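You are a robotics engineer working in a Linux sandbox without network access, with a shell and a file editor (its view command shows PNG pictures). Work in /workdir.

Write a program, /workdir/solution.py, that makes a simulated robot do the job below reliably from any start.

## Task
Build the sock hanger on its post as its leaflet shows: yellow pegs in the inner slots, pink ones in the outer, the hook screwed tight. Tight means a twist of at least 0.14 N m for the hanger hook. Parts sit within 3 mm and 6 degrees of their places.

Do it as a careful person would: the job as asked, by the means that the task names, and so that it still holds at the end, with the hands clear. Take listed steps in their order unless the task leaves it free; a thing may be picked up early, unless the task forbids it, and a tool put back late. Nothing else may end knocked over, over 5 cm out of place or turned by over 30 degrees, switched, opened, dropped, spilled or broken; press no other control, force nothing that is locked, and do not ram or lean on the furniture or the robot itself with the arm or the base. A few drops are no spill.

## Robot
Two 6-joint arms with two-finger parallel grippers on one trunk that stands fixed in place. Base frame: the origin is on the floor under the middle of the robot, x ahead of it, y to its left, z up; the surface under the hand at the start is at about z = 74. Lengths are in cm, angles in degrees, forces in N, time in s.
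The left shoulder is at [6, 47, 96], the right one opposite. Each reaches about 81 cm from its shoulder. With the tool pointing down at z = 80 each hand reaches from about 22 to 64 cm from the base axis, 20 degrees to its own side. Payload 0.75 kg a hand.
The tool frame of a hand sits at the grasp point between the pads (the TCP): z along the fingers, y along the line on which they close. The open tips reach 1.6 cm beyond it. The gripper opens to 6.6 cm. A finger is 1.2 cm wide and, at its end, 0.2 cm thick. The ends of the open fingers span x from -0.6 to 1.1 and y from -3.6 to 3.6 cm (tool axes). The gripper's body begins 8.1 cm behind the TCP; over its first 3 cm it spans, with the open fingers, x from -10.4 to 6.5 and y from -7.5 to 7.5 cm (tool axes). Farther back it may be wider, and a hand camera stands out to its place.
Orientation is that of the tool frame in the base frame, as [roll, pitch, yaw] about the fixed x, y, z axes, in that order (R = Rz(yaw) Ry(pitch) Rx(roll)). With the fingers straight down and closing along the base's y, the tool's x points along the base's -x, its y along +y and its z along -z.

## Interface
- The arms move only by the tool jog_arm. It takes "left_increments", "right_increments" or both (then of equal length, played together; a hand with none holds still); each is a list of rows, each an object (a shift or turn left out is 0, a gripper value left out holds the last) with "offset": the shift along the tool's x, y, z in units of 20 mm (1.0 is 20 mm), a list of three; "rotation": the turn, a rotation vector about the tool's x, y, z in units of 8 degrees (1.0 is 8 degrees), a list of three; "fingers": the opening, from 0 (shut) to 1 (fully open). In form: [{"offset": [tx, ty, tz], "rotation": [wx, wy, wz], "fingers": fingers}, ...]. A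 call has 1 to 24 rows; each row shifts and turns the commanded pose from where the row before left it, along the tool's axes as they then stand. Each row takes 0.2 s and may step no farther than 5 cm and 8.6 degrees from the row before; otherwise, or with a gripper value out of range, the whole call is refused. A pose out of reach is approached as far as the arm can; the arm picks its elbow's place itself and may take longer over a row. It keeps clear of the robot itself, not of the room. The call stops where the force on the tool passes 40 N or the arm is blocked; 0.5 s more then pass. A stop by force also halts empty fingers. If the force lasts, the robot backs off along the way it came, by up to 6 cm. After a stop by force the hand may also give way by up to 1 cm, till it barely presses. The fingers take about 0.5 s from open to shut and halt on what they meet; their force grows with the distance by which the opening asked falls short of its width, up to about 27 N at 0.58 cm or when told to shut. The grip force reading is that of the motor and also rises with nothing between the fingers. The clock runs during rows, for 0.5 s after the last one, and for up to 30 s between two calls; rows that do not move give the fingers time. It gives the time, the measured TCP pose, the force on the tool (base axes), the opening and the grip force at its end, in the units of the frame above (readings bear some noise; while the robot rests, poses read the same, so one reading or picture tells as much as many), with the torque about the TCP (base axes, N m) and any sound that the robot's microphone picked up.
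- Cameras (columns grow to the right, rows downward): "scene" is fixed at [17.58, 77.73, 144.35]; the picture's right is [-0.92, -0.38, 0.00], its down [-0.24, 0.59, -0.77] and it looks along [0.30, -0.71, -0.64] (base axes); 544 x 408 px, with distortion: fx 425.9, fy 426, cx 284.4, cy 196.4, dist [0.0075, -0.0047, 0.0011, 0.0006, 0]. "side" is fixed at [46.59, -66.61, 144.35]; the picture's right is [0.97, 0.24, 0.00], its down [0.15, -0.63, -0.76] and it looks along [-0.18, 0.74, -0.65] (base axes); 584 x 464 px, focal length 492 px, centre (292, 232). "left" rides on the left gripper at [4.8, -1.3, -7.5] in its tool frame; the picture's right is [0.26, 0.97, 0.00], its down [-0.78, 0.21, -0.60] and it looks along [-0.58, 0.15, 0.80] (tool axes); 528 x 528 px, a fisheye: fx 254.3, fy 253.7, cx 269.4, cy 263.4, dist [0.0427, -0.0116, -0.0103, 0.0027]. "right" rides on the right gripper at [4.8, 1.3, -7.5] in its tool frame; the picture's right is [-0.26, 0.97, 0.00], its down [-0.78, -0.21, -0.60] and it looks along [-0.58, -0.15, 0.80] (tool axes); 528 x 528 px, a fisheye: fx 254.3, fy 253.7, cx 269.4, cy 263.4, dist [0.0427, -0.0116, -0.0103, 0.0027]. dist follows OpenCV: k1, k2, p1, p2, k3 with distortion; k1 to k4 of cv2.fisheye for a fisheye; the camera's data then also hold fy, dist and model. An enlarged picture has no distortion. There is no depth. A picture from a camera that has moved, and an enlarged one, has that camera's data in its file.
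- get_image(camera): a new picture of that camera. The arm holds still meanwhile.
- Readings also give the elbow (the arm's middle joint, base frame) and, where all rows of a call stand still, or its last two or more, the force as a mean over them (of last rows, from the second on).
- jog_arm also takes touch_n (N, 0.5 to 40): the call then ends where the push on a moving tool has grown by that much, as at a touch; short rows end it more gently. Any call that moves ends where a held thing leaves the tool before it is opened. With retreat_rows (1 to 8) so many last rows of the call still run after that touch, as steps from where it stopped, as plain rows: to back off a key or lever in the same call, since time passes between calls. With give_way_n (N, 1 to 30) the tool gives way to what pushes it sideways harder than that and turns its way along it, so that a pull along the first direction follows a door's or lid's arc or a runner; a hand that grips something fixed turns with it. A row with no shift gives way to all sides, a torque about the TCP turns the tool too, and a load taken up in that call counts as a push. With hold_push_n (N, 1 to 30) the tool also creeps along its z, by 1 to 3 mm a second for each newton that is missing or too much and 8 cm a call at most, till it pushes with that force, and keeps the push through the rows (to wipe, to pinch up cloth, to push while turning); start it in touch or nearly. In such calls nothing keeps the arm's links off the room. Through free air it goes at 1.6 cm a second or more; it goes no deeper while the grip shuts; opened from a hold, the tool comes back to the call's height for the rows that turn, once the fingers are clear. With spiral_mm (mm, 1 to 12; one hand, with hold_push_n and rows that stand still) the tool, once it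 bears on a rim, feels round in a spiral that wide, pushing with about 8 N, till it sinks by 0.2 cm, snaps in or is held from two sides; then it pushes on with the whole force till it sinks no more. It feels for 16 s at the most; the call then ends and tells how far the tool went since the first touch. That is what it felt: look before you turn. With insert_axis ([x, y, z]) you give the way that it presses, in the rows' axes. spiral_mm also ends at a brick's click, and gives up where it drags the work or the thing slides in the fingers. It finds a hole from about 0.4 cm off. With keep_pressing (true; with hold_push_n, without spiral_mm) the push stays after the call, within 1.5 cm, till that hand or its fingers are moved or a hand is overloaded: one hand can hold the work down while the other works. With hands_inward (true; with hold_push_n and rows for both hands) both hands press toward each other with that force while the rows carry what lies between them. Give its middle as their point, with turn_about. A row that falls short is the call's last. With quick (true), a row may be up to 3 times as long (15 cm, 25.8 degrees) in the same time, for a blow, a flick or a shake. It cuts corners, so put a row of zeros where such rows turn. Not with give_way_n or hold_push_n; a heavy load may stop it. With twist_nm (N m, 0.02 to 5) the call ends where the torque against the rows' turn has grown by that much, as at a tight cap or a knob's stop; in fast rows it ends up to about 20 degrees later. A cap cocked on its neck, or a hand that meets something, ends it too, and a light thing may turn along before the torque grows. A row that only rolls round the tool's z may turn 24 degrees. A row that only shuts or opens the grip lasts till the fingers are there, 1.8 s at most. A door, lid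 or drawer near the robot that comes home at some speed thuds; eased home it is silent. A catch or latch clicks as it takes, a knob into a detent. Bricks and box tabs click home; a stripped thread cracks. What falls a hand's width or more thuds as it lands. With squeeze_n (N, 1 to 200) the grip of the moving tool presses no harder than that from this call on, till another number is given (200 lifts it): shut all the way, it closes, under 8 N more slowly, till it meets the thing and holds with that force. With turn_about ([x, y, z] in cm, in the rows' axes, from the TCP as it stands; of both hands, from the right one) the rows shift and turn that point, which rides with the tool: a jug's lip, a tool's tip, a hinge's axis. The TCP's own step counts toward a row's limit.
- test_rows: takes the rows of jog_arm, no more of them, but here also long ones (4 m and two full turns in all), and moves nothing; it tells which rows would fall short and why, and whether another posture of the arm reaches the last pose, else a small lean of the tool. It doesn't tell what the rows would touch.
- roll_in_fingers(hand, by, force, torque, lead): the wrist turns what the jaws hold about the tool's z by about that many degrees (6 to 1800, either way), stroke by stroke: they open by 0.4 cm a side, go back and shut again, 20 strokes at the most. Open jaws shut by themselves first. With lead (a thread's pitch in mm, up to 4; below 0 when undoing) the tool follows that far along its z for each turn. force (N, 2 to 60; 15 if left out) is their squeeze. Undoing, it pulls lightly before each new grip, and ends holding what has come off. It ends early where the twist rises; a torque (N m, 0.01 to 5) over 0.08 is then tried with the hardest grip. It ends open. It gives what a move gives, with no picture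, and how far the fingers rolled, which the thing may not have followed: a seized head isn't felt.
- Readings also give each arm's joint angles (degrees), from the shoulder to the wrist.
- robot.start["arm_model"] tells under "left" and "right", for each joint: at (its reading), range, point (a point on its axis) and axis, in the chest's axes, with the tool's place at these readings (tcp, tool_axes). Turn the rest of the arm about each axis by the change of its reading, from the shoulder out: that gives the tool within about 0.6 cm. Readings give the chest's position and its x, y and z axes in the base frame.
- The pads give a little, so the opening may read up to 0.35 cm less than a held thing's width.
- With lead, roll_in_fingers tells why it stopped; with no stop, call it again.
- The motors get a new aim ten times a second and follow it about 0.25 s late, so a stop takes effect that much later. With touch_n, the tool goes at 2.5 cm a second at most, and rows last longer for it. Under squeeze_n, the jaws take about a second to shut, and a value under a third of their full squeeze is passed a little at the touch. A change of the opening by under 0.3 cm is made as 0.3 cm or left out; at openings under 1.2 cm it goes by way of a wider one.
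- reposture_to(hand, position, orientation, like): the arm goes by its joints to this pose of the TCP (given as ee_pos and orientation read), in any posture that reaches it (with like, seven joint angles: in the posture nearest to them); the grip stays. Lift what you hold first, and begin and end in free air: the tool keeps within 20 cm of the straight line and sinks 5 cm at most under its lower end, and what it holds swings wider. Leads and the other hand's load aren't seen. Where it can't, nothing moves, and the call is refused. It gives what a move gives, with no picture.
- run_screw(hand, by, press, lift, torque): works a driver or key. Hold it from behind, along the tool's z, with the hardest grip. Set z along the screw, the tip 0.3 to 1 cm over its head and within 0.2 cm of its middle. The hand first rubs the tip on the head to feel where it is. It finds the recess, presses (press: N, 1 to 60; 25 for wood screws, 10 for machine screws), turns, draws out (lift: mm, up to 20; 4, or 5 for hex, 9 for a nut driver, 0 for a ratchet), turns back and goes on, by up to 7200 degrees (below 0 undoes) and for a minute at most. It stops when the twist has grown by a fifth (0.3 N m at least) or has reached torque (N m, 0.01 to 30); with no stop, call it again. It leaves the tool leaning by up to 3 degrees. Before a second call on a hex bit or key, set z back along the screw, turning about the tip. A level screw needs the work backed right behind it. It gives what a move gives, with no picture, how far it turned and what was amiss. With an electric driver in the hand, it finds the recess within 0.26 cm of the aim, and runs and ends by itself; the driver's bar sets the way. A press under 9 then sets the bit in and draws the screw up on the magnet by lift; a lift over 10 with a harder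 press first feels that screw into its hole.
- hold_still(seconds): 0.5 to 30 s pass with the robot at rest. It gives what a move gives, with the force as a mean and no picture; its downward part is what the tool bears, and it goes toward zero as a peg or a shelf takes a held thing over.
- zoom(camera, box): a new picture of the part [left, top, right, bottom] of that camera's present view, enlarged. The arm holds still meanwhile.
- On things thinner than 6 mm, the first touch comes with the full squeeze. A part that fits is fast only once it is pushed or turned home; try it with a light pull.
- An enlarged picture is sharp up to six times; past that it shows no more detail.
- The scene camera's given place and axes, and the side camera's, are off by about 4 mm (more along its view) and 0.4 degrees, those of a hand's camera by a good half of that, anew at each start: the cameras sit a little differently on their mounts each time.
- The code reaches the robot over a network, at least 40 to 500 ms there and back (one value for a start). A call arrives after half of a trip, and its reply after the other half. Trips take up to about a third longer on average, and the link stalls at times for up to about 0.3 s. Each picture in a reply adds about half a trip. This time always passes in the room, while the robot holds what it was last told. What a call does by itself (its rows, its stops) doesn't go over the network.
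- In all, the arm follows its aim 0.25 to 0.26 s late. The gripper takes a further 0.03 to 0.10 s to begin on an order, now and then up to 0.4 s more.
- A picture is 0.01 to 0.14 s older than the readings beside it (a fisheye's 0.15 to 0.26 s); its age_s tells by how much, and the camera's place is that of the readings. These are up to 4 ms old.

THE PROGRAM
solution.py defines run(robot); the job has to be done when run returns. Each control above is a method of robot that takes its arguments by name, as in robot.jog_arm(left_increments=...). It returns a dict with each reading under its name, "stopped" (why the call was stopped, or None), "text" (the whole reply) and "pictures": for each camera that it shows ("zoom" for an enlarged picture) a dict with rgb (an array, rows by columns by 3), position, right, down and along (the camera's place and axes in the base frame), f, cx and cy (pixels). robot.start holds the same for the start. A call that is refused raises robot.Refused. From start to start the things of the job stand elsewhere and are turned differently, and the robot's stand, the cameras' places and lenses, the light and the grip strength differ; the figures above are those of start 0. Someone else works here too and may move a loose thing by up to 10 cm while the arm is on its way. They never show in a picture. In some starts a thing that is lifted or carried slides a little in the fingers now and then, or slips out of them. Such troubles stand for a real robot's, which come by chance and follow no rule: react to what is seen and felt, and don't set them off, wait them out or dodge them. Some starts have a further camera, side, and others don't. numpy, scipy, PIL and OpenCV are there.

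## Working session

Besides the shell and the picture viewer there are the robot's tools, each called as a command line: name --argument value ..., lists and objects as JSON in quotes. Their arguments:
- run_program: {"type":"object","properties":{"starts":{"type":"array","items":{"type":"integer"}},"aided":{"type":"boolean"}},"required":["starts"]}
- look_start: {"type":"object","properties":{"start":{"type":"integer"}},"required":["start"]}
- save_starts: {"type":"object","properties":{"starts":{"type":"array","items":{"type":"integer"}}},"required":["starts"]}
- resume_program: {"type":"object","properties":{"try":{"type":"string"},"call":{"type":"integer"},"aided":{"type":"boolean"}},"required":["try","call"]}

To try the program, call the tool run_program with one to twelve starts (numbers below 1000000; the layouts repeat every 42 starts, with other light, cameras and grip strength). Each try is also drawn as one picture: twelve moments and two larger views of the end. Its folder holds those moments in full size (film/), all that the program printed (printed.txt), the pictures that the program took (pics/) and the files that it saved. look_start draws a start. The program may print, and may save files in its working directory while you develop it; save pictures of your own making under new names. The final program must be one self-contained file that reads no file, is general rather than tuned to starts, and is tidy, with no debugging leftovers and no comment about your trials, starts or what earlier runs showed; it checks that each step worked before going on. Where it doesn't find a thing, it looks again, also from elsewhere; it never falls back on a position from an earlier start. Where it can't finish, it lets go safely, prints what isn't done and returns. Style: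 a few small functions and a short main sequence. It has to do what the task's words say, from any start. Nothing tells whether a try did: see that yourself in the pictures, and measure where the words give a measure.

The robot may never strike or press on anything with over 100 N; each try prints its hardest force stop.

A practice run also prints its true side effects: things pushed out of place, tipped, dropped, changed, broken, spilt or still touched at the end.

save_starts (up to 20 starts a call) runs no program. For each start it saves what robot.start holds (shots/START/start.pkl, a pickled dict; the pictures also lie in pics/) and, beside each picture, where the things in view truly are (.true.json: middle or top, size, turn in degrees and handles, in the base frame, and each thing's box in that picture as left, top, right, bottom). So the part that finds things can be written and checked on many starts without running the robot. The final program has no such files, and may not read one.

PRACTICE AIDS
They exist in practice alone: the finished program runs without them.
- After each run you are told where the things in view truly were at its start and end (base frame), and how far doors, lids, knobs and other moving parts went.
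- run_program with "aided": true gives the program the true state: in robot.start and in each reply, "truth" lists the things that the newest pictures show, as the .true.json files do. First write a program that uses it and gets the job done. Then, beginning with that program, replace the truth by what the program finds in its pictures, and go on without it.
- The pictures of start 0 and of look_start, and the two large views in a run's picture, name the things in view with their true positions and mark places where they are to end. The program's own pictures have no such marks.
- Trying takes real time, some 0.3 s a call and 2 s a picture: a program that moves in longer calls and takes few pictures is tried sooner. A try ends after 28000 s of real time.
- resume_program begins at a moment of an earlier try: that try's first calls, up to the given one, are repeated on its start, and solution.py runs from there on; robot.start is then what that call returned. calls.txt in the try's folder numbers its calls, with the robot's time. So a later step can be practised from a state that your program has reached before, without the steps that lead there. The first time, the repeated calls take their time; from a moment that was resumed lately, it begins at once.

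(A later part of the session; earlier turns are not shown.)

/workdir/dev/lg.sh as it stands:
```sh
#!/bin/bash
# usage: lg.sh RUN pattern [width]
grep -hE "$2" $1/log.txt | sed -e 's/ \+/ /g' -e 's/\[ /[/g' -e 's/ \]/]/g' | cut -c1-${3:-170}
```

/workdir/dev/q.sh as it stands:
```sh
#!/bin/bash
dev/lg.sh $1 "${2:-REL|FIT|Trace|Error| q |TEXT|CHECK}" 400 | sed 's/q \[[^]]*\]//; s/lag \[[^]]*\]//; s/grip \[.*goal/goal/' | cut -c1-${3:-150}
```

resume_program --try "runs/027_start0" --call 188 --aided true

```text
start 0: the program ran to its end; ended at 396 s after 30 calls; force stops 0; side effects: hanger hook is still touched; picture: runs/029_start0/film.png
truly, at the start (base frame, cm): hanger arm middle [53.8, 14.0, 75.5], turned -101.0 degrees; hanger arm middle [42.1, 14.5, 75.5], turned 168.0 degrees; hanger arm middle [47.4, 27.7, 75.8], turned 146.0 degrees; hanger arm middle [29.2, 35.4, 76.8], turned -90.0 degrees; yellow peg middle [47.7, -15.0, 79.0], turned -90.0 degrees; yellow peg middle [47.7, -25.0, 79.0], turned -90.0 degrees; yellow peg middle [39.7, -30.0, 79.0], turned -90.0 degrees; yellow peg middle [39.7, -20.0, 79.0], turned -90.0 degrees; pink peg middle [47.7, -20.0, 79.0], turned -90.0 degrees; pink peg middle [47.7, -30.0, 79.0], turned -90.0 degrees; pink peg middle [39.7, -15.0, 79.0], turned -90.0 degrees; pink peg middle [39.7, -25.0, 79.0], turned -90.0 degrees; hanger hook middle [30.7, -19.0, 80.0], turned -90.0 degrees; hanger hub middle [40.2, 6.0, 83.4], turned -45.0 degrees; sock hanger board middle [40.7, 6.0, 77.8], turned -90.0 degrees
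truly, at the end (base frame, cm): hanger arm middle [34.4, 12.2, 83.0], turned 133.0 degrees; hanger arm middle [33.9, 0.8, 84.1], turned -137.0 degrees; hanger arm middle [47.4, 27.7, 75.8], turned 146.0 degrees; hanger arm middle [29.2, 35.4, 76.8], turned -90.0 degrees; yellow peg middle [47.7, -15.0, 79.0], turned -90.0 degrees; yellow peg middle [47.7, -25.0, 79.0], turned -90.0 degrees; yellow peg middle [39.7, -30.0, 79.0], turned -90.0 degrees; yellow peg middle [39.7, -20.0, 79.0], turned -90.0 degrees; pink peg middle [47.7, -20.0, 79.0], turned -90.0 degrees; pink peg middle [47.7, -30.0, 79.0], turned -90.0 degrees; pink peg middle [39.7, -15.0, 79.0], turned -90.0 degrees; pink peg middle [39.7, -25.0, 79.0], turned -90.0 degrees; hanger hook middle [39.2, 7.1, 90.7], turned -154.0 degrees; hanger hub middle [39.9, 6.3, 83.6], turned -45.0 degrees; sock hanger board middle [40.7, 6.0, 77.8], turned -90.0 degrees; sock hanger leaflet middle [69.0, 11.8, 87.3], turned -93.0 degrees
```

```bash
cd /workdir && dev/q.sh runs/029_start0 "REL|Error|stopped" 170 | grep -v TEXT
```

```text
 374.2 REL 2 j -22.2 Mz 0.23 w 3.13 3.6 [([40.1, 6.1, 90.6], -157.0, 1)] [-47.0, -90.0] []
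 375.5 REL 4 j -21.1 Mz 0.34 w 3.16 4.5 [([40.1, 6.1, 90.6], -157.0, 1)] [-48.0, -90.0] []
 377.3 REL 6 j -20.2 Mz 0.53 w 3.22 9.0 [([40.1, 6.1, 90.6], -157.0, 1)] [-48.0, -90.0] []
 378.6 REL 8 j -19.7 Mz 0.73 w 3.22 8.8 [([40.1, 6.1, 90.6], -157.0, 0)] [-48.0, -90.0] []
 380.4 REL 10 j -18.2 Mz 0.85 w 3.28 13.6 [([40.1, 6.2, 90.6], -157.0, 1)] [-48.0, -90.0] []
 381.7 REL 13 j -17.2 Mz 1.14 w 3.31 14.4 [([40.1, 6.2, 90.6], -158.0, 1)] [-49.0, -90.0] []
 383.0 REL 16 j -16.0 Mz 1.46 w 3.36 15.5 [([40.1, 6.2, 90.6], -158.0, 1)] [-49.0, -90.0] []
 384.3 l 3 {'twist_nm': 5}  p [39.83 6.1 95.24] err [0. 0. 0.]  F [1.2, -3.7, 3.5] [0.13, 0.1, 0.48] w 3.39 stopped in row 3 (left hand): the arm was blocked; the command
 384.3 REL 20 j -17.2 Mz 0.48 w 3.39 16.3 [([40.1, 6.2, 90.6], -157.0, 1)] [-48.0, -90.0] []
 385.9 l 5 {'twist_nm': 5}  p [39.87 6.15 95.27] err [0. 0. 0.]  F [1.2, -3.6, 2.9] [0.15, 0.09, 0.56] w 3.42 stopped in row 5 (left hand): the arm was blocked; the comma
 385.9 REL 24 j -16.7 Mz 0.56 w 3.42 16.9 [([40.2, 6.2, 90.7], -157.0, 1)] [-48.0, -90.0] []
 387.4 l 6 {'twist_nm': 5}  p [39.91 6.15 95.28] err [0. 0. 0.]  F [1.9, -3.8, 2.4] [0.16, 0.09, 0.55] w 3.39 stopped in row 5 (left hand): the arm was blocked; the comma
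 387.4 REL 28 j -16.7 Mz 0.55 w 3.39 16.8 [([40.2, 6.2, 90.7], -157.0, 1)] [-48.0, -90.0] []
 388.9 l 6 {'twist_nm': 5}  p [40.24 6.38 95.3] err [0. 0. 0.]  F [0.3, 1.2, 1.1] [-0.03, 0.07, 0.16] w 2.87 stopped in row 4 (left hand): the arm was blocked; the comman
 388.9 REL 32 j -16.8 Mz 0.16 w 2.87 4.1 [([39.8, 6.3, 90.7], -155.0, 3)] [-46.0, -90.0] []
 391.4 REL 38 j 16.8 Mz 0.08 w 2.99 0.1 [([39.4, 6.8, 90.7], -154.0, 7)] [-45.0, -90.0] []
 392.7 REL 44 j 22.8 Mz 0.06 w 2.99 0.1 [([39.3, 6.9, 90.7], -154.0, 7)] [-45.0, -90.0] []
 394.0 REL 50 j 28.6 Mz 0.12 w 2.99 0.0 [([39.3, 6.9, 90.7], -154.0, 7)] [-45.0, -90.0] []
 395.5 REL 60 j 38.6 Mz 0.08 w 2.93 0.1 [([39.2, 7.1, 90.7], -154.0, 8)] [-45.0, -90.0] []
```

```bash
cd /workdir; ls; wc -l src/*.py; cat src/10_geometry.py src/20_parts.py
```

```text
a.png
b.png
build.py
dev
mont.py
pics
runs
shots
solution.py
src
start0
summ.py
  169 src/10_geometry.py
   98 src/20_parts.py
  195 src/30_vision.py
   37 src/40_kinematics.py
  129 src/50_hand.py
   68 src/60_scene.py
  151 src/70_finding.py
   84 src/75_survey.py
   70 src/80_planning.py
  106 src/85_skills.py
 1107 total
import functools
import itertools

import cv2
import numpy as np
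from scipy.optimize import least_squares
from scipy.spatial import ConvexHull
from scipy.spatial.transform import Rotation

# ---------------------------------------------------------------- geometry (cm, degrees, 4 x 4 poses)

X, Y, Z = np.eye(3)
inv = np.linalg.inv
norm = np.linalg.norm


def unit(v):
    return v / np.maximum(norm(v, axis=-1, keepdims=True), 1e-9)


def soft(value, low, high):
    return np.clip((value - low) / (high - low), 0, 1)


def shift(v):
    pose = np.tile(np.eye(4), np.shape(v)[:-1] + (1, 1))
    pose[..., :3, 3] = v
    return pose


def turn(rotvec):
    pose = shift(0 * rotvec)
    matrices = Rotation.from_rotvec(np.reshape(rotvec, (-1, 3)), degrees=True).as_matrix()
    pose[..., :3, :3] = matrices.reshape(pose.shape[:-2] + (3, 3))
    return pose


def frame(origin, y, z):
    """The pose at origin with this z axis and, as nearly as can be, this y axis."""
    z = unit(np.asarray(z, float))
    x = unit(np.cross(y, z))
    pose = shift(origin)
    pose[:3, :3] = np.column_stack([x, np.cross(z, x), z])
    return pose


def apply(pose, points):
    return points @ pose[:3, :3].T + pose[:3, 3]


def rotvec(pose):
    return Rotation.from_matrix(pose[:3, :3]).as_rotvec(degrees=True)


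def angle(a, b):
    return np.degrees(np.arccos(np.clip(unit(a) @ unit(b), -1, 1)))


def gap(a, b):
    """Distance and angle between two poses."""
    return norm(a[:3, 3] - b[:3, 3]), norm(rotvec(inv(a) @ b))


def blend(a, b, share):
    pose = a @ turn(share * rotvec(inv(a) @ b))
    pose[:3, 3] = a[:3, 3] + share * (b[:3, 3] - a[:3, 3])
    return pose


def box(xs, ys, zs):
    return np.array(list(itertools.product(xs, ys, zs)), float)


def ring(radius, z, count=36):
    a = np.arange(count) * 2 * np.pi / count
    return np.column_stack([radius * np.cos(a), radius * np.sin(a), np.full(count, z)])


def cylinder(radius, low, high, count=24):
    return np.vstack([ring(radius, low, count), ring(radius, high, count)])


def rect(xs, ys, z):
    return box(xs, ys, [z])[[0, 1, 3, 2]]


def loop(points, radius=0.0):
    return [(a, b, radius) for a, b in zip(points, np.roll(points, -1, 0))]


def prism(low, high, radius=0.0):
    return loop(low, radius) + loop(high, radius) + [(a, b, radius) for a, b in zip(low, high)]


class Solids:
    """Convex bodies, each given by its corners. rim holds points along their edges, about grain apart."""

    def __init__(self, bodies, grain=0.5):
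        self.corners = [np.asarray(b, float) for b in bodies]
        hulls = [ConvexHull(b) for b in self.corners]
        planes = [np.unique(hull.equations.round(5), axis=0) for hull in hulls]
        self.first = np.cumsum([0] + [len(p) for p in planes[:-1]])
        self.planes = np.vstack(planes).astype(np.float32)
        self.extent = np.vstack(self.corners)
        self.low, self.high = self.extent.min(0), self.extent.max(0)
        self.middle = (self.low + self.high) / 2
        self.size = norm(self.extent - self.middle, axis=1).max()
        lines = [np.linspace(a, b, 2 + int(norm(b - a) / grain))
                 for hull in hulls for face in hull.simplices for a, b, _ in loop(hull.points[face])]
        points = np.vstack([self.extent] + lines)
        self.rim = points[np.unique((points / grain).round(), axis=0, return_index=True)[1]]

    def heights(self, points):
        return points.astype(np.float32) @ self.planes[:, :3].T + self.planes[:, 3]

    def distance(self, points):
        """How far each point lies outside (negative: inside)."""
        return np.maximum.reduceat(self.heights(points), self.first, axis=-1).min(-1)

    def nearest(self, points, most):
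        """The least distance of these points, or most if that is less."""
        points = points[((points > self.low - most) & (points < self.high + most)).all(1)]
        return min(most, self.distance(points).min()) if len(points) else most

    def cut(self, points, eye, grow=0.0):
        """Whether a body lies on the line from each point to the eye."""
        near, far = self.heights(points) - grow, self.heights(eye) - grow
        with np.errstate(divide='ignore', invalid='ignore'):
            t = near / (near - far)
        enter = np.where(near > 0, np.where(far > 0, 2, t), 0)
        leave = np.where((near <= 0) & (far > 0), t, 1)
        return (np.maximum.reduceat(enter, self.first, axis=1)
                < np.minimum.reduceat(leave, self.first, axis=1)).any(1)


class Shape(Solids):
    """A part: its bodies, its colour, and points on its edges (round ones have a radius)."""

    def __init__(self, colour, bodies, edges, spacing=0.14):
        super().__init__(bodies)
        self.colour = colour
        samples = []
        for a, b, radius in edges:
            count = max(1, round(norm(b - a) / spacing))
            for share in (np.arange(count) + 0.5) / count:
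                for r in {radius, -radius}:
                    samples.append([*(a + share * (b - a)), *unit(b - a), r])
        samples = np.array(samples)
        self.points, self.tangents, self.radii = samples[:, :3], samples[:, 3:6], samples[:, 6:]

    def outline(self, eye):
        """The edge points that an eye (in the part's frame) sees, with their tangents."""
        points = self.points + self.radii * unit(np.cross(self.tangents, eye - self.points))
        seen = ~self.cut(points, eye, -0.012)
        return points[seen], self.tangents[seen]


def clearance(bodies, obstacles, most):
    """The least distance between two lists of (solids, pose), or most if that is less."""
    for other, place in obstacles:
        back = inv(place)
        for solids, pose in bodies:
            pose = back @ pose
            middle = apply(pose, solids.middle)
            if norm(middle - np.clip(middle, other.low, other.high)) < solids.size + most:
                most = solids.nearest(apply(inv(pose), other.rim), other.nearest(apply(pose, solids.rim), most))
                if most <= 0:
                    return most
    return most
# ---------------------------------------------------------------- the parts, the board and the gripper

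SLOTS = {'yellow': 7.8, 'pink': 13.2}  # the slots' distances from the hub's axis
ARM_TOP = 1.0
TIP = np.array([0.33, 0, 1.6])  # between the fingers' ends, in the tool frame
WIDE_OPEN = 6.6


def hub_shape():
    """Origin: the middle of the top face. The sockets lie on the x and y axes."""
    edges = loop(ring(3.6, 0, 72)) + loop(ring(3.6, -2.2, 72)) + [(-2.2 * Z, 0 * Z, 3.6), (Z, 2.3 * Z, 0.4)]
    for k in range(4):
        edges += loop(apply(turn(90 * k * Z), rect((1.27, 2.93), (-0.53, 0.53), 0)))
    return Shape('teal', [cylinder(3.6, -2.2, 0), cylinder(0.4, 0, 2.4, 12)], edges)


def arm_shape():
    """In the hub's frame, as it sits in the socket on the x axis."""
    (a0, a1), (b0, b1) = [(r - 0.83, r + 0.83) for r in SLOTS.values()]
    length, width, slot, height = (1.3, 15.0), (-1.1, 1.1), (-0.57, 0.57), (0, ARM_TOP)
    tenon = ((1.3, 2.9), (-0.5, 0.5), (-2.0, 0))
    bodies = [box(length, ys, height) for ys in ((-1.1, -0.57), (0.57, 1.1))] + [box(*tenon[:2], (-2.0, ARM_TOP))]
    bodies += [box(xs, width, height) for xs in ((1.3, a0), (a1, b0), (b1, 15.0))]
    edges = []
    for xs, ys, zs in ((length, width, height), tenon, ((a0, a1), slot, height), ((b0, b1), slot, height)):
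        edges += prism(rect(xs, ys, zs[0]), rect(xs, ys, zs[1]))
    return Shape('white', bodies, edges)


def peg_shape(colour):
    """Origin: under the middle of the head."""
    core, bevel = ((-0.95, 0.95), (-0.53, 0.53), (0.15, 1.05)), 0.15
    outward = unit(np.array([v for v in itertools.product((-1.0, 0, 1), repeat=3) if any(v)]))
    head = (box(*core)[:, None] + bevel * outward).reshape(-1, 3)
    neck, knee, tip = [rect((-x, x), (-0.5, 0.5), z) for x, z in ((0.75, 0), (0.75, -4.8), (0.33, -5.8))]
    edges = prism(*[rect(*core[:2], z) for z in core[2]], bevel) + loop(neck) + loop(tip)
    edges += [(a, b, 0) for a, b in zip([*neck, *knee], [*knee, *tip])]
    return Shape(colour, [head, np.vstack([neck, knee, tip])], edges, 0.1)


def hook_shape():
    """Origin: under the middle of the disc. The wire lies in the x-z plane."""
    sweep = np.radians(np.linspace(235, -20, 9))
    wire = np.vstack([3.25 * Z, 4.8 * Z, 7.62 * Z + 2.2 * np.column_stack([np.cos(sweep), 0 * sweep, np.sin(sweep)])])
    foot, shoulder, neck = [ring(radius, z, 12) for radius, z in ((1.4, 0.6), (1.4, 2.55), (0.5, 3.25))]
    bodies = [cylinder(2.8, 0, 0.6), np.vstack([foot, shoulder, neck])]
    edges = loop(ring(2.8, 0, 48)) + loop(ring(2.8, 0.6, 48)) + loop(foot)
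    edges += [(0 * Z, 0.6 * Z, 2.8), (0.6 * Z, 2.55 * Z, 1.38)]
    for a, b in zip(wire, wire[1:]):
        bodies.append(apply(frame(a, Y, b - a), cylinder(0.38, 0, norm(b - a), 8)))
        edges.append((a, b, 0.38))
    return Shape('teal', bodies, edges)


HUB, ARM, HOOK = hub_shape(), arm_shape(), hook_shape()
PEGS = {colour: peg_shape(colour) for colour in SLOTS}

# The board's frame: its origin is the hub's, x points away from the robot and y along the board.
BOARD_TOP, TABLE_TOP, RACK_TOP = -9.6, -10.5, -3.2
BOARD_X, BOARD_Y, RACK_X = (-16.3, 17.3), (-41, 41), (-0.5, 7.5)
GROUND = Solids([box((-60, 60), (-80, 80), (TABLE_TOP - 9, TABLE_TOP)),
                 box(BOARD_X, BOARD_Y, (TABLE_TOP - 9, BOARD_TOP))], 200)
POST = Solids([apply(turn(45 * Z), box((-2.3, 2.3), (-2.3, 2.3), (BOARD_TOP, -2.2)))], 0.8)
RACKS = Solids([box((x - 1.25, x + 1.25), (-38.7, -18.4), (RACK_TOP - 1, RACK_TOP)) for x in RACK_X]
               + [box((x - 1.25, x + 1.25), ys, (BOARD_TOP, RACK_TOP)) for x in RACK_X
                  for ys in ((-38.7, -37.7), (-19.4, -18.4))], 0.8)
RESTS = Solids([box((x - 1.6, x + 1.6), (y - 0.4, y + 0.4), (BOARD_TOP, BOARD_TOP + 2.4))
                for x in (-10.8, -3.8, 3.2, 10.2) for y in (26.3, 32.8)], 0.8)
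LEAFLET = Solids([np.vstack([box((17.8, 42), (-27, 28), [TABLE_TOP]), box((37, 42), (-27, 28), [17])])], 3)
STAND = Solids([box((-40, 18), (-65, 65), (0, 84))], 200)  # what the robot stands on, in the base frame


def blade(opening, side):
    """A finger's end and its section 4.7 cm farther back."""
    sections = (((-0.17, 0.84), (0, 0.146), 1.6), ((-2.02, 1.71), (0.55, 2.45), -3.1))
    return [(rect(*section) + opening / 2 * Y) * [1, side, 1] for section in sections]


@functools.cache
def fingers(opening):
    bodies, edges = [], []
    for side in (-1, 1):
        tip, middle = blade(opening, side)
        ys = side * (opening / 2 + np.array([0.7, 2.85]))
        knuckle = np.vstack([middle, box((-2.8, 2.9), ys, (-4.1, -5.3)), box((-2.1, 2.1), ys, [-7.7])])
        bodies += [np.vstack([tip, middle]), knuckle]
        edges += loop(tip) + [(a, a + 0.7 * (b - a), 0) for a, b in zip(tip, middle)]
    return Shape('grey', bodies, edges, 0.1)


RAIL = Solids([box((-2.2, 2.2), (-7.6, 7.6), (-10.3, -7.7))], 1.0)
HOUSING = Solids([box((2, 6.7), (-2.4, 2.4), (-10.3, -7.0)), box((-4.2, 2.5), (-2.5, 2.5), (-14, -8.3)),
                  box((-10.5, -4), (-2.8, 2.8), (-14.6, -10)), cylinder(4.2, -24, -14, 8)], 1.0)
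LIMBS = Solids([box((-3, 9), (-5, 5), (0, 33))], 3), Solids([cylinder(3.8, -3, 30, 8)], 3)


def gripper(pose, opening):
    return [(fingers(round(opening, 1)), pose), (RAIL, pose), (HOUSING, pose)]
```

```bash
cd /workdir; cat src/30_vision.py src/40_kinematics.py
```

```text
# ---------------------------------------------------------------- pictures and fitting parts to them


class View:
    """One picture with its camera. pose is the camera's place in the base frame, as read."""

    def __init__(self, picture):
        self.pose = shift(picture['position'])
        self.pose[:3, :3] = Rotation.from_matrix(
            np.column_stack([picture[k] for k in ('right', 'down', 'along')])).as_matrix()
        self.focal = np.array([picture['f'], picture.get('fy', picture['f'])])
        self.centre = np.array([picture['cx'], picture['cy']]) - 0.5
        self.fisheye = picture['dist'] if picture.get('model') == 'fisheye' else None
        self.rgb = picture['rgb']
        self.image = cv2.GaussianBlur(self.rgb.astype(np.float32), (0, 0), 0.8) + 12
        self.masks = {}
        self.screens = []

    def bend(self, theta):
        return theta * np.polyval([*self.fisheye[::-1], 1], theta ** 2)

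    def project(self, points):
        """Pixels of points given in the camera's frame."""
        flat = points[..., :2]
        if self.fisheye is None:
            return flat / np.maximum(points[..., 2:], 0.1) * self.focal + self.centre
        theta = np.arctan2(norm(flat, axis=-1, keepdims=True), points[..., 2:])
        return unit(flat) * self.bend(np.minimum(theta, 1.4)) * self.focal + self.centre

    def rays(self, pixels):
        flat = (pixels - self.centre) / self.focal
        if self.fisheye is None:
            return unit(np.concatenate([flat, np.ones_like(flat[..., :1])], -1))
        table = np.linspace(0, 1.4, 200)
        theta = np.interp(norm(flat, axis=-1, keepdims=True), self.bend(table), table)
        return np.concatenate([unit(flat) * np.sin(theta), np.cos(theta)], -1)

    def inside(self, pixels, margin=2):
        return ((pixels > margin) & (pixels < np.array(self.rgb.shape[1::-1]) - 1 - margin)).all(-1)

    def sees(self, points):
        return (self.inside(self.project(points)) & (points[:, 2] > 0)).any()

    def hidden(self):
        """The pixels that fingers and known parts cover."""
        covered = np.zeros(self.rgb.shape[:2], np.uint8)
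        for solids, place, _ in self.screens:
            if isinstance(solids, Shape):
                covered |= silhouette(self, solids, place)
        return covered

    def mask(self, colour):
        """How well each pixel matches a part's colour, from 0 to 1."""
        if colour not in self.masks:
            r, g, b = np.moveaxis(np.log(self.image), 2, 0)
            self.masks[colour] = {
                'teal': lambda: soft(np.minimum(g, b + 0.05) - r, 0.2, 0.42),
                'yellow': lambda: soft(g - b, 0.62, 0.95) * soft(r - g, 0.65, 0.45),
                'pink': lambda: soft(r - g, 0.22, 0.36) * soft(b - g, -0.12, 0.02),
                'white': lambda: soft(r - b, 0.42, 0.24) * soft(g - r, 0.12, 0.04) * soft(r - g, 0.3, 0.2)
                * soft(g, 4.1, 4.5),
                'grey': lambda: soft(r - b, 0.42, 0.24) * soft(g - r, 0.12, 0.04),
            }[colour]().astype(np.float32)
        return self.masks[colour]


def sample(image, pixels):
    return cv2.remap(image, pixels.astype(np.float32), None, cv2.INTER_LINEAR, borderMode=cv2.BORDER_REPLICATE)


def nudge(pose, pivot, step):
    """Shift a pose by step[:3] and turn it by step[3:] about a point, all in its own frame."""
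    return pose @ shift(pivot + step[:3]) @ turn(step[3:]) @ shift(-pivot)


class EdgeScan:
    """Edge strength across a part's outline, for a part at a pose in the camera's frame."""

    def __init__(self, view, shape, pose, span, most=420):
        eye = inv(pose)[:3, 3]
        points, tangents = shape.outline(eye)
        total = len(points)
        keep = view.inside(view.project(apply(pose, points))) & (norm(np.cross(tangents, unit(eye - points)), axis=1) > 0.2)
        for solids, place, grow in view.screens:
            keep &= ~solids.cut(apply(inv(place) @ pose, points), inv(place)[:3, 3], grow)
        self.share = keep.sum() / max(total, 1)
        keep = np.flatnonzero(keep)[::max(1, int(np.ceil(keep.sum() / most)))]
        self.view, self.points, tangents = view, points[keep], tangents[keep]
        if len(keep) < 12:
            self.share = 0
            return
        self.pixels = view.project(apply(pose, self.points))
        along = unit(view.project(apply(pose, self.points + 0.01 * tangents)) - self.pixels)
        self.across = along[:, ::-1] * [-1, 1]
        self.steps = np.arange(-span - 1, span + 2)
        line = self.pixels[:, None] + self.steps[:, None] * self.across[:, None]
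        tone = sum(sample(view.image, line + k * along[:, None]) for k in (-1.5, 0, 1.5)) / 3
        slope = norm(np.gradient(tone, axis=1), axis=2)
        strength = slope ** 2 / (slope ** 2 + (0.03 * tone.mean(2)) ** 2)
        strength *= (slope / (cv2.dilate(slope, np.ones((1, 5))) + 1e-6)) ** 4
        self.inner = True
        for side in (-1, 1):
            beyond = apply(inv(pose), 200 * view.rays(self.pixels + 2 * side * self.across))
            solid = shape.cut(beyond, eye)
            match = sample(view.mask(shape.colour), line + 2.5 * side * self.across[:, None])
            strength *= np.where(solid[:, None], 0.35 + 0.65 * match, 1 - 0.6 * match)
            self.inner &= solid
        self.strength = strength * view.inside(line, 1)

    def offsets(self, pose):
        return ((self.view.project(apply(pose, self.points)) - self.pixels) * self.across).sum(1)

    def pull(self, pose, width):
        """For each point: how far off the likeliest edge lies, and how sure that is."""
        apart = self.steps - self.offsets(pose)[:, None]
        weight = self.strength * np.exp(-0.5 * (apart / width) ** 2)
        total = weight.sum(1)
        return (weight * apart).sum(1) / (total + 1e-9), total / (total + 0.25) * (~self.inner | (width < 5))


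class Fit:
    """A part's pose in the camera's frame, the share of its outline in view and how much of that matches."""

    def __init__(self, pose, share=0.0, match=0.0, info=None):
        self.pose, self.share, self.match, self.info = pose, share, match, info


def fit(view, shape, guess, slack=(0.5, 4.0), span=12, axes=np.eye(3)):
    """Draw a part's outline onto the edges within span pixels.

    slack: how far (cm, degrees) the guess may be off, along and about these axes of the part's frame."""
    pose, basis = guess, np.kron(np.eye(2), axes)
    stiffness = basis / np.concatenate([np.broadcast_to(s, 3) for s in slack]) ** 2.0 @ basis.T
    probes = [nudge(np.eye(4), shape.middle, 0.01 * e) for e in np.eye(6)]
    widths = [w for w in (24, 16, 11, 8, 5.5, 4, 2.8, 2, 1.4, 1.2) if w <= span / 2]
    for k, width in enumerate(widths):
        if k % 2 == 0:
            scan = EdgeScan(view, shape, pose, int(2.5 * width + 2))
            if not scan.share:
                return Fit(pose)
            slopes = np.column_stack([scan.offsets(pose @ probe) / 0.01 for probe in probes])
        for _ in range(4):
            miss, sure = scan.pull(pose, width)
            weighted = slopes.T * sure / (width + 1) ** 2 / 2
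            away = inv(pose) @ guess
            back = np.concatenate([apply(away, shape.middle) - shape.middle, rotvec(away)])
            info = weighted @ slopes
            pose = nudge(pose, shape.middle, 1.3 * np.linalg.solve(info + stiffness, weighted @ miss + stiffness @ back))
    miss, sure = scan.pull(pose, 1.0)
    return Fit(pose, scan.share, np.average(sure * (abs(miss) < 0.8), weights=1 - 0.7 * scan.inner),
               info / 100 + stiffness)


def match_outlines(view, shape, poses, reach):
    """Slide the silhouette of each pose (all about one point) by up to reach over the part's colour.

    Gives the best score and its pose."""
    middle = apply(poses[0], shape.middle)
    facing = frame(0 * Z, Y, middle)
    cell = shape.size / 32
    focal, half, slide = norm(middle) / cell, 42, int(reach / cell) + 1
    axis = np.arange(-half - slide, half + slide + 1) / focal
    rays = apply(facing, np.dstack([*np.meshgrid(axis, axis), np.ones((len(axis),) * 2)]))
    pixels = view.project(rays)
    known = view.inside(pixels, 0) & (rays[..., 2] > 0.1)
    known &= sample(view.hidden(), pixels) == 0
    patch = np.where(known, 2 * sample(view.mask(shape.colour), pixels) - 1, -0.1).astype(np.float32)
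    away = norm(np.dstack(np.mgrid[-slide:slide + 1, -slide:slide + 1]), axis=2) / slide
    found = []
    for pose in poses:
        stencil = np.zeros((2 * half + 1,) * 2, np.uint8)
        local = inv(facing) @ pose
        for body in shape.corners:
            p = apply(local, body)
            corners = ((p[:, :2] / np.maximum(p[:, 2:], 0.1) * focal + half) * 8).astype(np.int32)
            cv2.fillConvexPoly(stencil, cv2.convexHull(corners), 1, shift=3)
        halo = cv2.dilate(stencil, np.ones((9, 9), np.uint8)) - stencil
        scores = cv2.matchTemplate(patch, (stencil - 0.5 * halo).astype(np.float32), cv2.TM_CCORR)
        scores -= 0.5 * halo.sum() + 0.05 * stencil.sum() * away ** 2
        row, col = np.unravel_index(scores.argmax(), scores.shape)
        moved = unit(apply(facing, np.array([col - slide, row - slide, focal]))) * norm(middle)
        found.append((scores[row, col] * cell ** 2, shift(moved - middle) @ pose))
    return max(found, key=lambda f: f[0])


def silhouette(view, solids, pose):
    """The pixels that bodies at this pose in the camera's frame cover."""
    covered = np.zeros(view.rgb.shape[:2], np.uint8)
    for body in solids.corners:
        points = apply(pose, body)
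        points = (points[:, None] + np.linspace(0, 1, 9)[:, None, None, None] * (points - points[:, None])).reshape(-1, 3)
        points = points[points[:, 2] > 0.5]
        if len(points):
            cv2.fillConvexPoly(covered, cv2.convexHull(np.clip(view.project(points), -3e4, 3e4).astype(np.int32)), 1)
    return covered
# ---------------------------------------------------------------- the arms' kinematics

UPPER_ARM, FOREARM, HAND = np.array([6.0, 0, 30]), 30.0, 20.0
AXES = np.array([Z, Y, Y, Z, Y, Z])
LOW = np.array([-175.0, -104, 2, -175, -105, -175])
HIGH = np.array([175.0, 70, 178, 175, 126, 175])


def links(shoulder, joints):
    """The frames of the six joints and of the TCP, for one set of joint angles or for many."""
    joints = np.asarray(joints, float)
    pose = np.broadcast_to(shift(shoulder), joints.shape[:-1] + (4, 4))
    frames = []
    for k, link in enumerate((0 * Z, 0 * Z, UPPER_ARM, 0 * Z, FOREARM * Z, 0 * Z)):
        pose = pose @ shift(link) @ turn(joints[..., k, None] * AXES[k])
        frames.append(pose)
    return frames + [pose @ shift(HAND * Z)]


def solve(shoulder, poses):
    """Joint angles (elbow up, wrist bent down) for one TCP pose or for many; a stretched arm where it's too far."""
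    wrist = poses[..., :3, 3] - HAND * poses[..., :3, 2] - shoulder
    upper, kink = norm(UPPER_ARM), np.arctan2(UPPER_ARM[0], UPPER_ARM[2])
    bend = np.arccos(np.clip(((wrist ** 2).sum(-1) - upper ** 2 - FOREARM ** 2) / (2 * upper * FOREARM), -1, 1))
    waist = np.arctan2(wrist[..., 1], wrist[..., 0])
    lean = (np.arctan2(norm(wrist[..., :2], axis=-1), wrist[..., 2])
            - np.arctan2(FOREARM * np.sin(bend), upper + FOREARM * np.cos(bend)))
    forearm = turn(np.degrees(waist)[..., None] * Z) @ turn(np.degrees(lean + bend)[..., None] * Y)
    r = np.swapaxes(forearm[..., :3, :3], -1, -2) @ poses[..., :3, :3]
    return np.degrees(np.stack([waist, lean - kink, bend + kink, np.arctan2(r[..., 1, 2], r[..., 0, 2]),
                                np.arccos(np.clip(r[..., 2, 2], -1, 1)), np.arctan2(r[..., 2, 1], -r[..., 2, 0])], -1))


def strain(joints):
    """0 for an easy posture; it grows toward limits, a stretched elbow or a straight wrist, and is endless there."""
    spare = np.minimum(joints - np.maximum(LOW + 5, [-90, -90, 30, -180, 13, -180]), HIGH - 5 - joints)
    return np.where(spare.min(-1) > 0, (soft(spare, np.array([10, 8, 22, 25, 15, 25]), 0) ** 2).sum(-1), np.inf)
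```

```bash
cd /workdir; cat src/50_hand.py src/60_scene.py
```

```text
# ---------------------------------------------------------------- a hand with its camera

SAG = np.array([0, -0.3, -0.15, 0, -0.05, 0])  # how far a joint's aim lies from where it rests, on average
FRICTION = np.array([0.12, 0.75, 0.4, 0.2, 0.25, 0.2])  # and how much farther ahead while it moves


class Trouble(Exception):
    """A step didn't work out."""


class Part:
    seated = False

    def __init__(self, shape, pose):
        self.shape, self.pose = shape, pose


def read_pose(reply, name):
    pose = shift(reply[name + '_ee_pos'])
    pose[:3, :3] = Rotation.from_euler('xyz', reply[name + '_orientation'], degrees=True).as_matrix()
    return pose


def row_between(a, b):
    step = inv(a) @ b
    return {'offset': (step[:3, 3] / 2).tolist(), 'rotation': (rotvec(step) / 8).tolist()}


class Hand:
    """joints and pose are the readings put right by offsets; target is where the joints were last sent.

    held is the part in the fingers and grip its pose in the tool frame."""

    def __init__(self, robot, name):
        self.robot, self.name = robot, name
        self.shoulder = np.add(robot.start['chest position'], robot.start['arm_model'][name]['point'][1])
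        self.home = np.array([-20.0 * np.sign(self.shoulder[1]), -18, 100, 0, 95, 0])
        self.lens = View(robot.start['pictures'][name])
        self.mount = self.given_mount = inv(read_pose(robot.start, name)) @ self.lens.pose
        self.offsets, self.bias = np.zeros(6), np.zeros(6)
        self.held = self.grip = None
        self.update(robot.start)
        self.restart()

    def update(self, reply):
        self.reply, self.opening = reply, reply[self.name + '_grip_width']
        self.reading = solve(self.shoulder, read_pose(reply, self.name))
        self.joints = self.reading + self.offsets
        self.pose = self.pose_at(self.joints)
        if self.held:
            self.held.pose = self.pose @ self.grip

    def restart(self):
        """Go on from where the arm stands, as the robot does after a stop."""
        self.aim, self.target, self.way = self.reading, self.joints, np.zeros(6)

    def pose_at(self, joints):
        return links(self.shoulder, joints)[-1]

    def joints_for(self, poses):
        return solve(self.shoulder, poses)

    def jog(self, rows, **options):
        """Play rows; gives why the robot stopped, if it did."""
        for first in range(0, len(rows), 24):
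            self.update(self.robot.jog_arm(**{self.name + '_increments': rows[first:first + 24]}, **options))
            if self.reply['stopped']:
                self.restart()
                return self.reply['stopped']

    def follow(self, path, pace=3.5, still=2, **options):
        """Go through these joint angles, pace cm a row at most, aiming ahead of sag and friction."""
        poses = [self.pose_at(self.aim)]
        for joints in path:
            self.way = np.clip(self.way + (joints - self.target) / 0.2, -1, 1)
            aim = joints - self.offsets + SAG + FRICTION * self.way + self.bias
            for count in itertools.count(1):
                steps = self.pose_at(np.linspace(self.aim, aim, count + 1))
                if all(far <= pace and turned < 8.3 for far, turned in map(gap, steps, steps[1:])):
                    break
            poses += list(steps[1:])
            self.aim, self.target = aim, joints
        stopped = self.jog(list(map(row_between, poses, poses[1:])) + [{}] * still, **options)
        if stopped and not options:
            raise Trouble(f'the {self.name} hand was stopped: {stopped}')
        return stopped

    def line_to(self, pose, step=1.0, **options):
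        start = self.pose_at(self.target)
        far, turned = gap(start, pose)
        count = 1 + int(max(far / step, turned / 7))
        path = self.joints_for(np.array([blend(start, pose, (k + 1) / count) for k in range(count)]))
        if not ((path > LOW) & (path < HIGH)).all() or abs(np.diff([self.target, *path], axis=0)).max() > 40:
            raise Trouble(f"the {self.name} hand can't go straight there")
        return self.follow(path, **options)

    def settle(self, within, tries=3):
        """In free air: correct the aim till the tool is this near to its target."""
        for _ in range(tries):
            if gap(self.pose, self.pose_at(self.target))[0] < within:
                break
            self.bias = np.clip(self.bias + 0.8 * (self.target - self.joints), -2, 2)
            self.follow([self.target])

    def set_fingers(self, opening, **options):
        self.jog([{'fingers': min(opening / WIDE_OPEN, 1.0)}], **options)

    def bodies(self, joints=None, opening=None):
        """The gripper and the arm's links, as (solids, pose)."""
        frames = links(self.shoulder, self.joints if joints is None else joints)
        return gripper(frames[-1], self.opening if opening is None else opening) + list(zip(LIMBS, frames[1:4:2]))

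    def look(self, points=None):
        """A picture, enlarged around these points of the base frame if any are given."""
        if points is None:
            view = View(self.robot.get_image(camera=self.name)['pictures'][self.name])
        else:
            local = apply(inv(self.pose @ self.mount), points)
            flat = np.clip(local[:, :2] / np.maximum(local[:, 2:], 0.1), -1.25, 1.25)
            window = (flat.min(0) + flat.max(0)) / 2 + np.clip(np.ptp(flat, axis=0).max() / 2, 0.2, 0.75) * box(
                (-1, 1), (-1, 1), [0])[:, :2]
            pixels = self.lens.project(np.column_stack([window, np.ones(4)]))
            half = abs(pixels - pixels.mean(0)).mean()
            middle = np.clip(pixels.mean(0), half, np.array(self.lens.rgb.shape[1::-1]) - half)
            corners = [int(v) for v in (*(middle - half), *(middle + half))]
            view = View(self.robot.zoom(camera=self.name, box=corners)['pictures']['zoom'])
        view.reading = self.joints_for(view.pose @ inv(self.given_mount))
        view.pose = self.pose_at(view.reading + self.offsets) @ self.mount
        return view
# ---------------------------------------------------------------- what stands where, and ways around it


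class Scene:
    def __init__(self, robot):
        self.hands = [Hand(robot, name) for name in ('left', 'right')]
        self.hub = Part(HUB, shift([45, 0, 84.5]) @ turn(-45 * Z))  # only to steer by till the hub is found
        self.parts = []
        self.random = np.random.default_rng(0)

    @property
    def board(self):
        return self.hub.pose @ turn(45 * Z)

    def other(self, hand):
        return self.hands[hand is self.hands[0]]

    def things(self, but=()):
        """All that isn't the robot's or in its hands, as (solids, pose)."""
        but = [*but, *(hand.held for hand in self.hands)]
        return ([(solids, self.board) for solids in (GROUND, POST, RACKS, RESTS, LEAFLET)] + [(STAND, np.eye(4))]
                + [(part.shape, part.pose) for part in [self.hub] + self.parts if part not in but])

    def obstacles(self, hand):
        other = self.other(hand)
        return self.things() + other.bodies() + ([(other.held.shape, other.held.pose)] if other.held else [])

    def room(self, hand, joints, most, obstacles=None):
        """The clearance of a hand, with what it holds, in this posture."""
        load = [(hand.held.shape, hand.pose_at(joints) @ hand.grip)] if hand.held else []
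        return clearance(load + hand.bodies(joints), obstacles or self.obstacles(hand), most)

    def is_free(self, hand, path, margin):
        """Whether a path keeps the margin; toward ends that lie nearer to something, less will do."""
        obstacles = self.obstacles(hand)
        steps = np.vstack([np.linspace(a, b, 2 + int((abs(b - a) @ [1, 1, 0.8, 0.4, 0.4, 0.2]) / 1.5))
                           for a, b in zip(path, path[1:])])
        ends = [self.room(hand, joints, margin, obstacles) for joints in (path[0], path[-1])]
        run = 0.25 * np.arange(len(steps))
        needs = np.minimum(margin, np.minimum(ends[0] + run, ends[1] + run[::-1]) - 0.4)
        return all(self.room(hand, steps[k], margin, obstacles) >= needs[k]
                   for k in self.random.permutation(len(steps)) if needs[k] > 0)

    def route(self, hand, goal):
        start, up = hand.target, np.array([0, -1.0, 0, 0, 0, 0])
        detours = [[]] + [[start + a * up, goal + a * up] for a in (5, 10, 16, 24)] + [[hand.home]]
        for _ in range(25):
            via = (start + goal) / 2 + 15 * up + self.random.normal(0, [10, 10, 12, 25, 20, 30])
            detours.append([start + 6 * up, np.clip(via, [-90, -60, 35, -165, 20, -165], HIGH - 10), goal + 6 * up])
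        for margin in (2.0, 1.0):
            for detour in detours:
                if self.is_free(hand, [start, *detour, goal], margin):
                    return [*detour, goal]

    def travel(self, hand, goal):
        path = self.route(hand, goal)
        if path is None:
            self.park(self.other(hand))
            path = self.route(hand, goal)
        if path is None:
            raise Trouble(f'the {hand.name} hand finds no free way')
        hand.bias *= 0.5
        hand.follow(path, pace=2.5 if hand.held else 4.0)

    def park(self, hand):
        path = abs(hand.target - hand.home).max() > 3 and self.route(hand, hand.home)
        if path:
            hand.follow(path, still=0)
```

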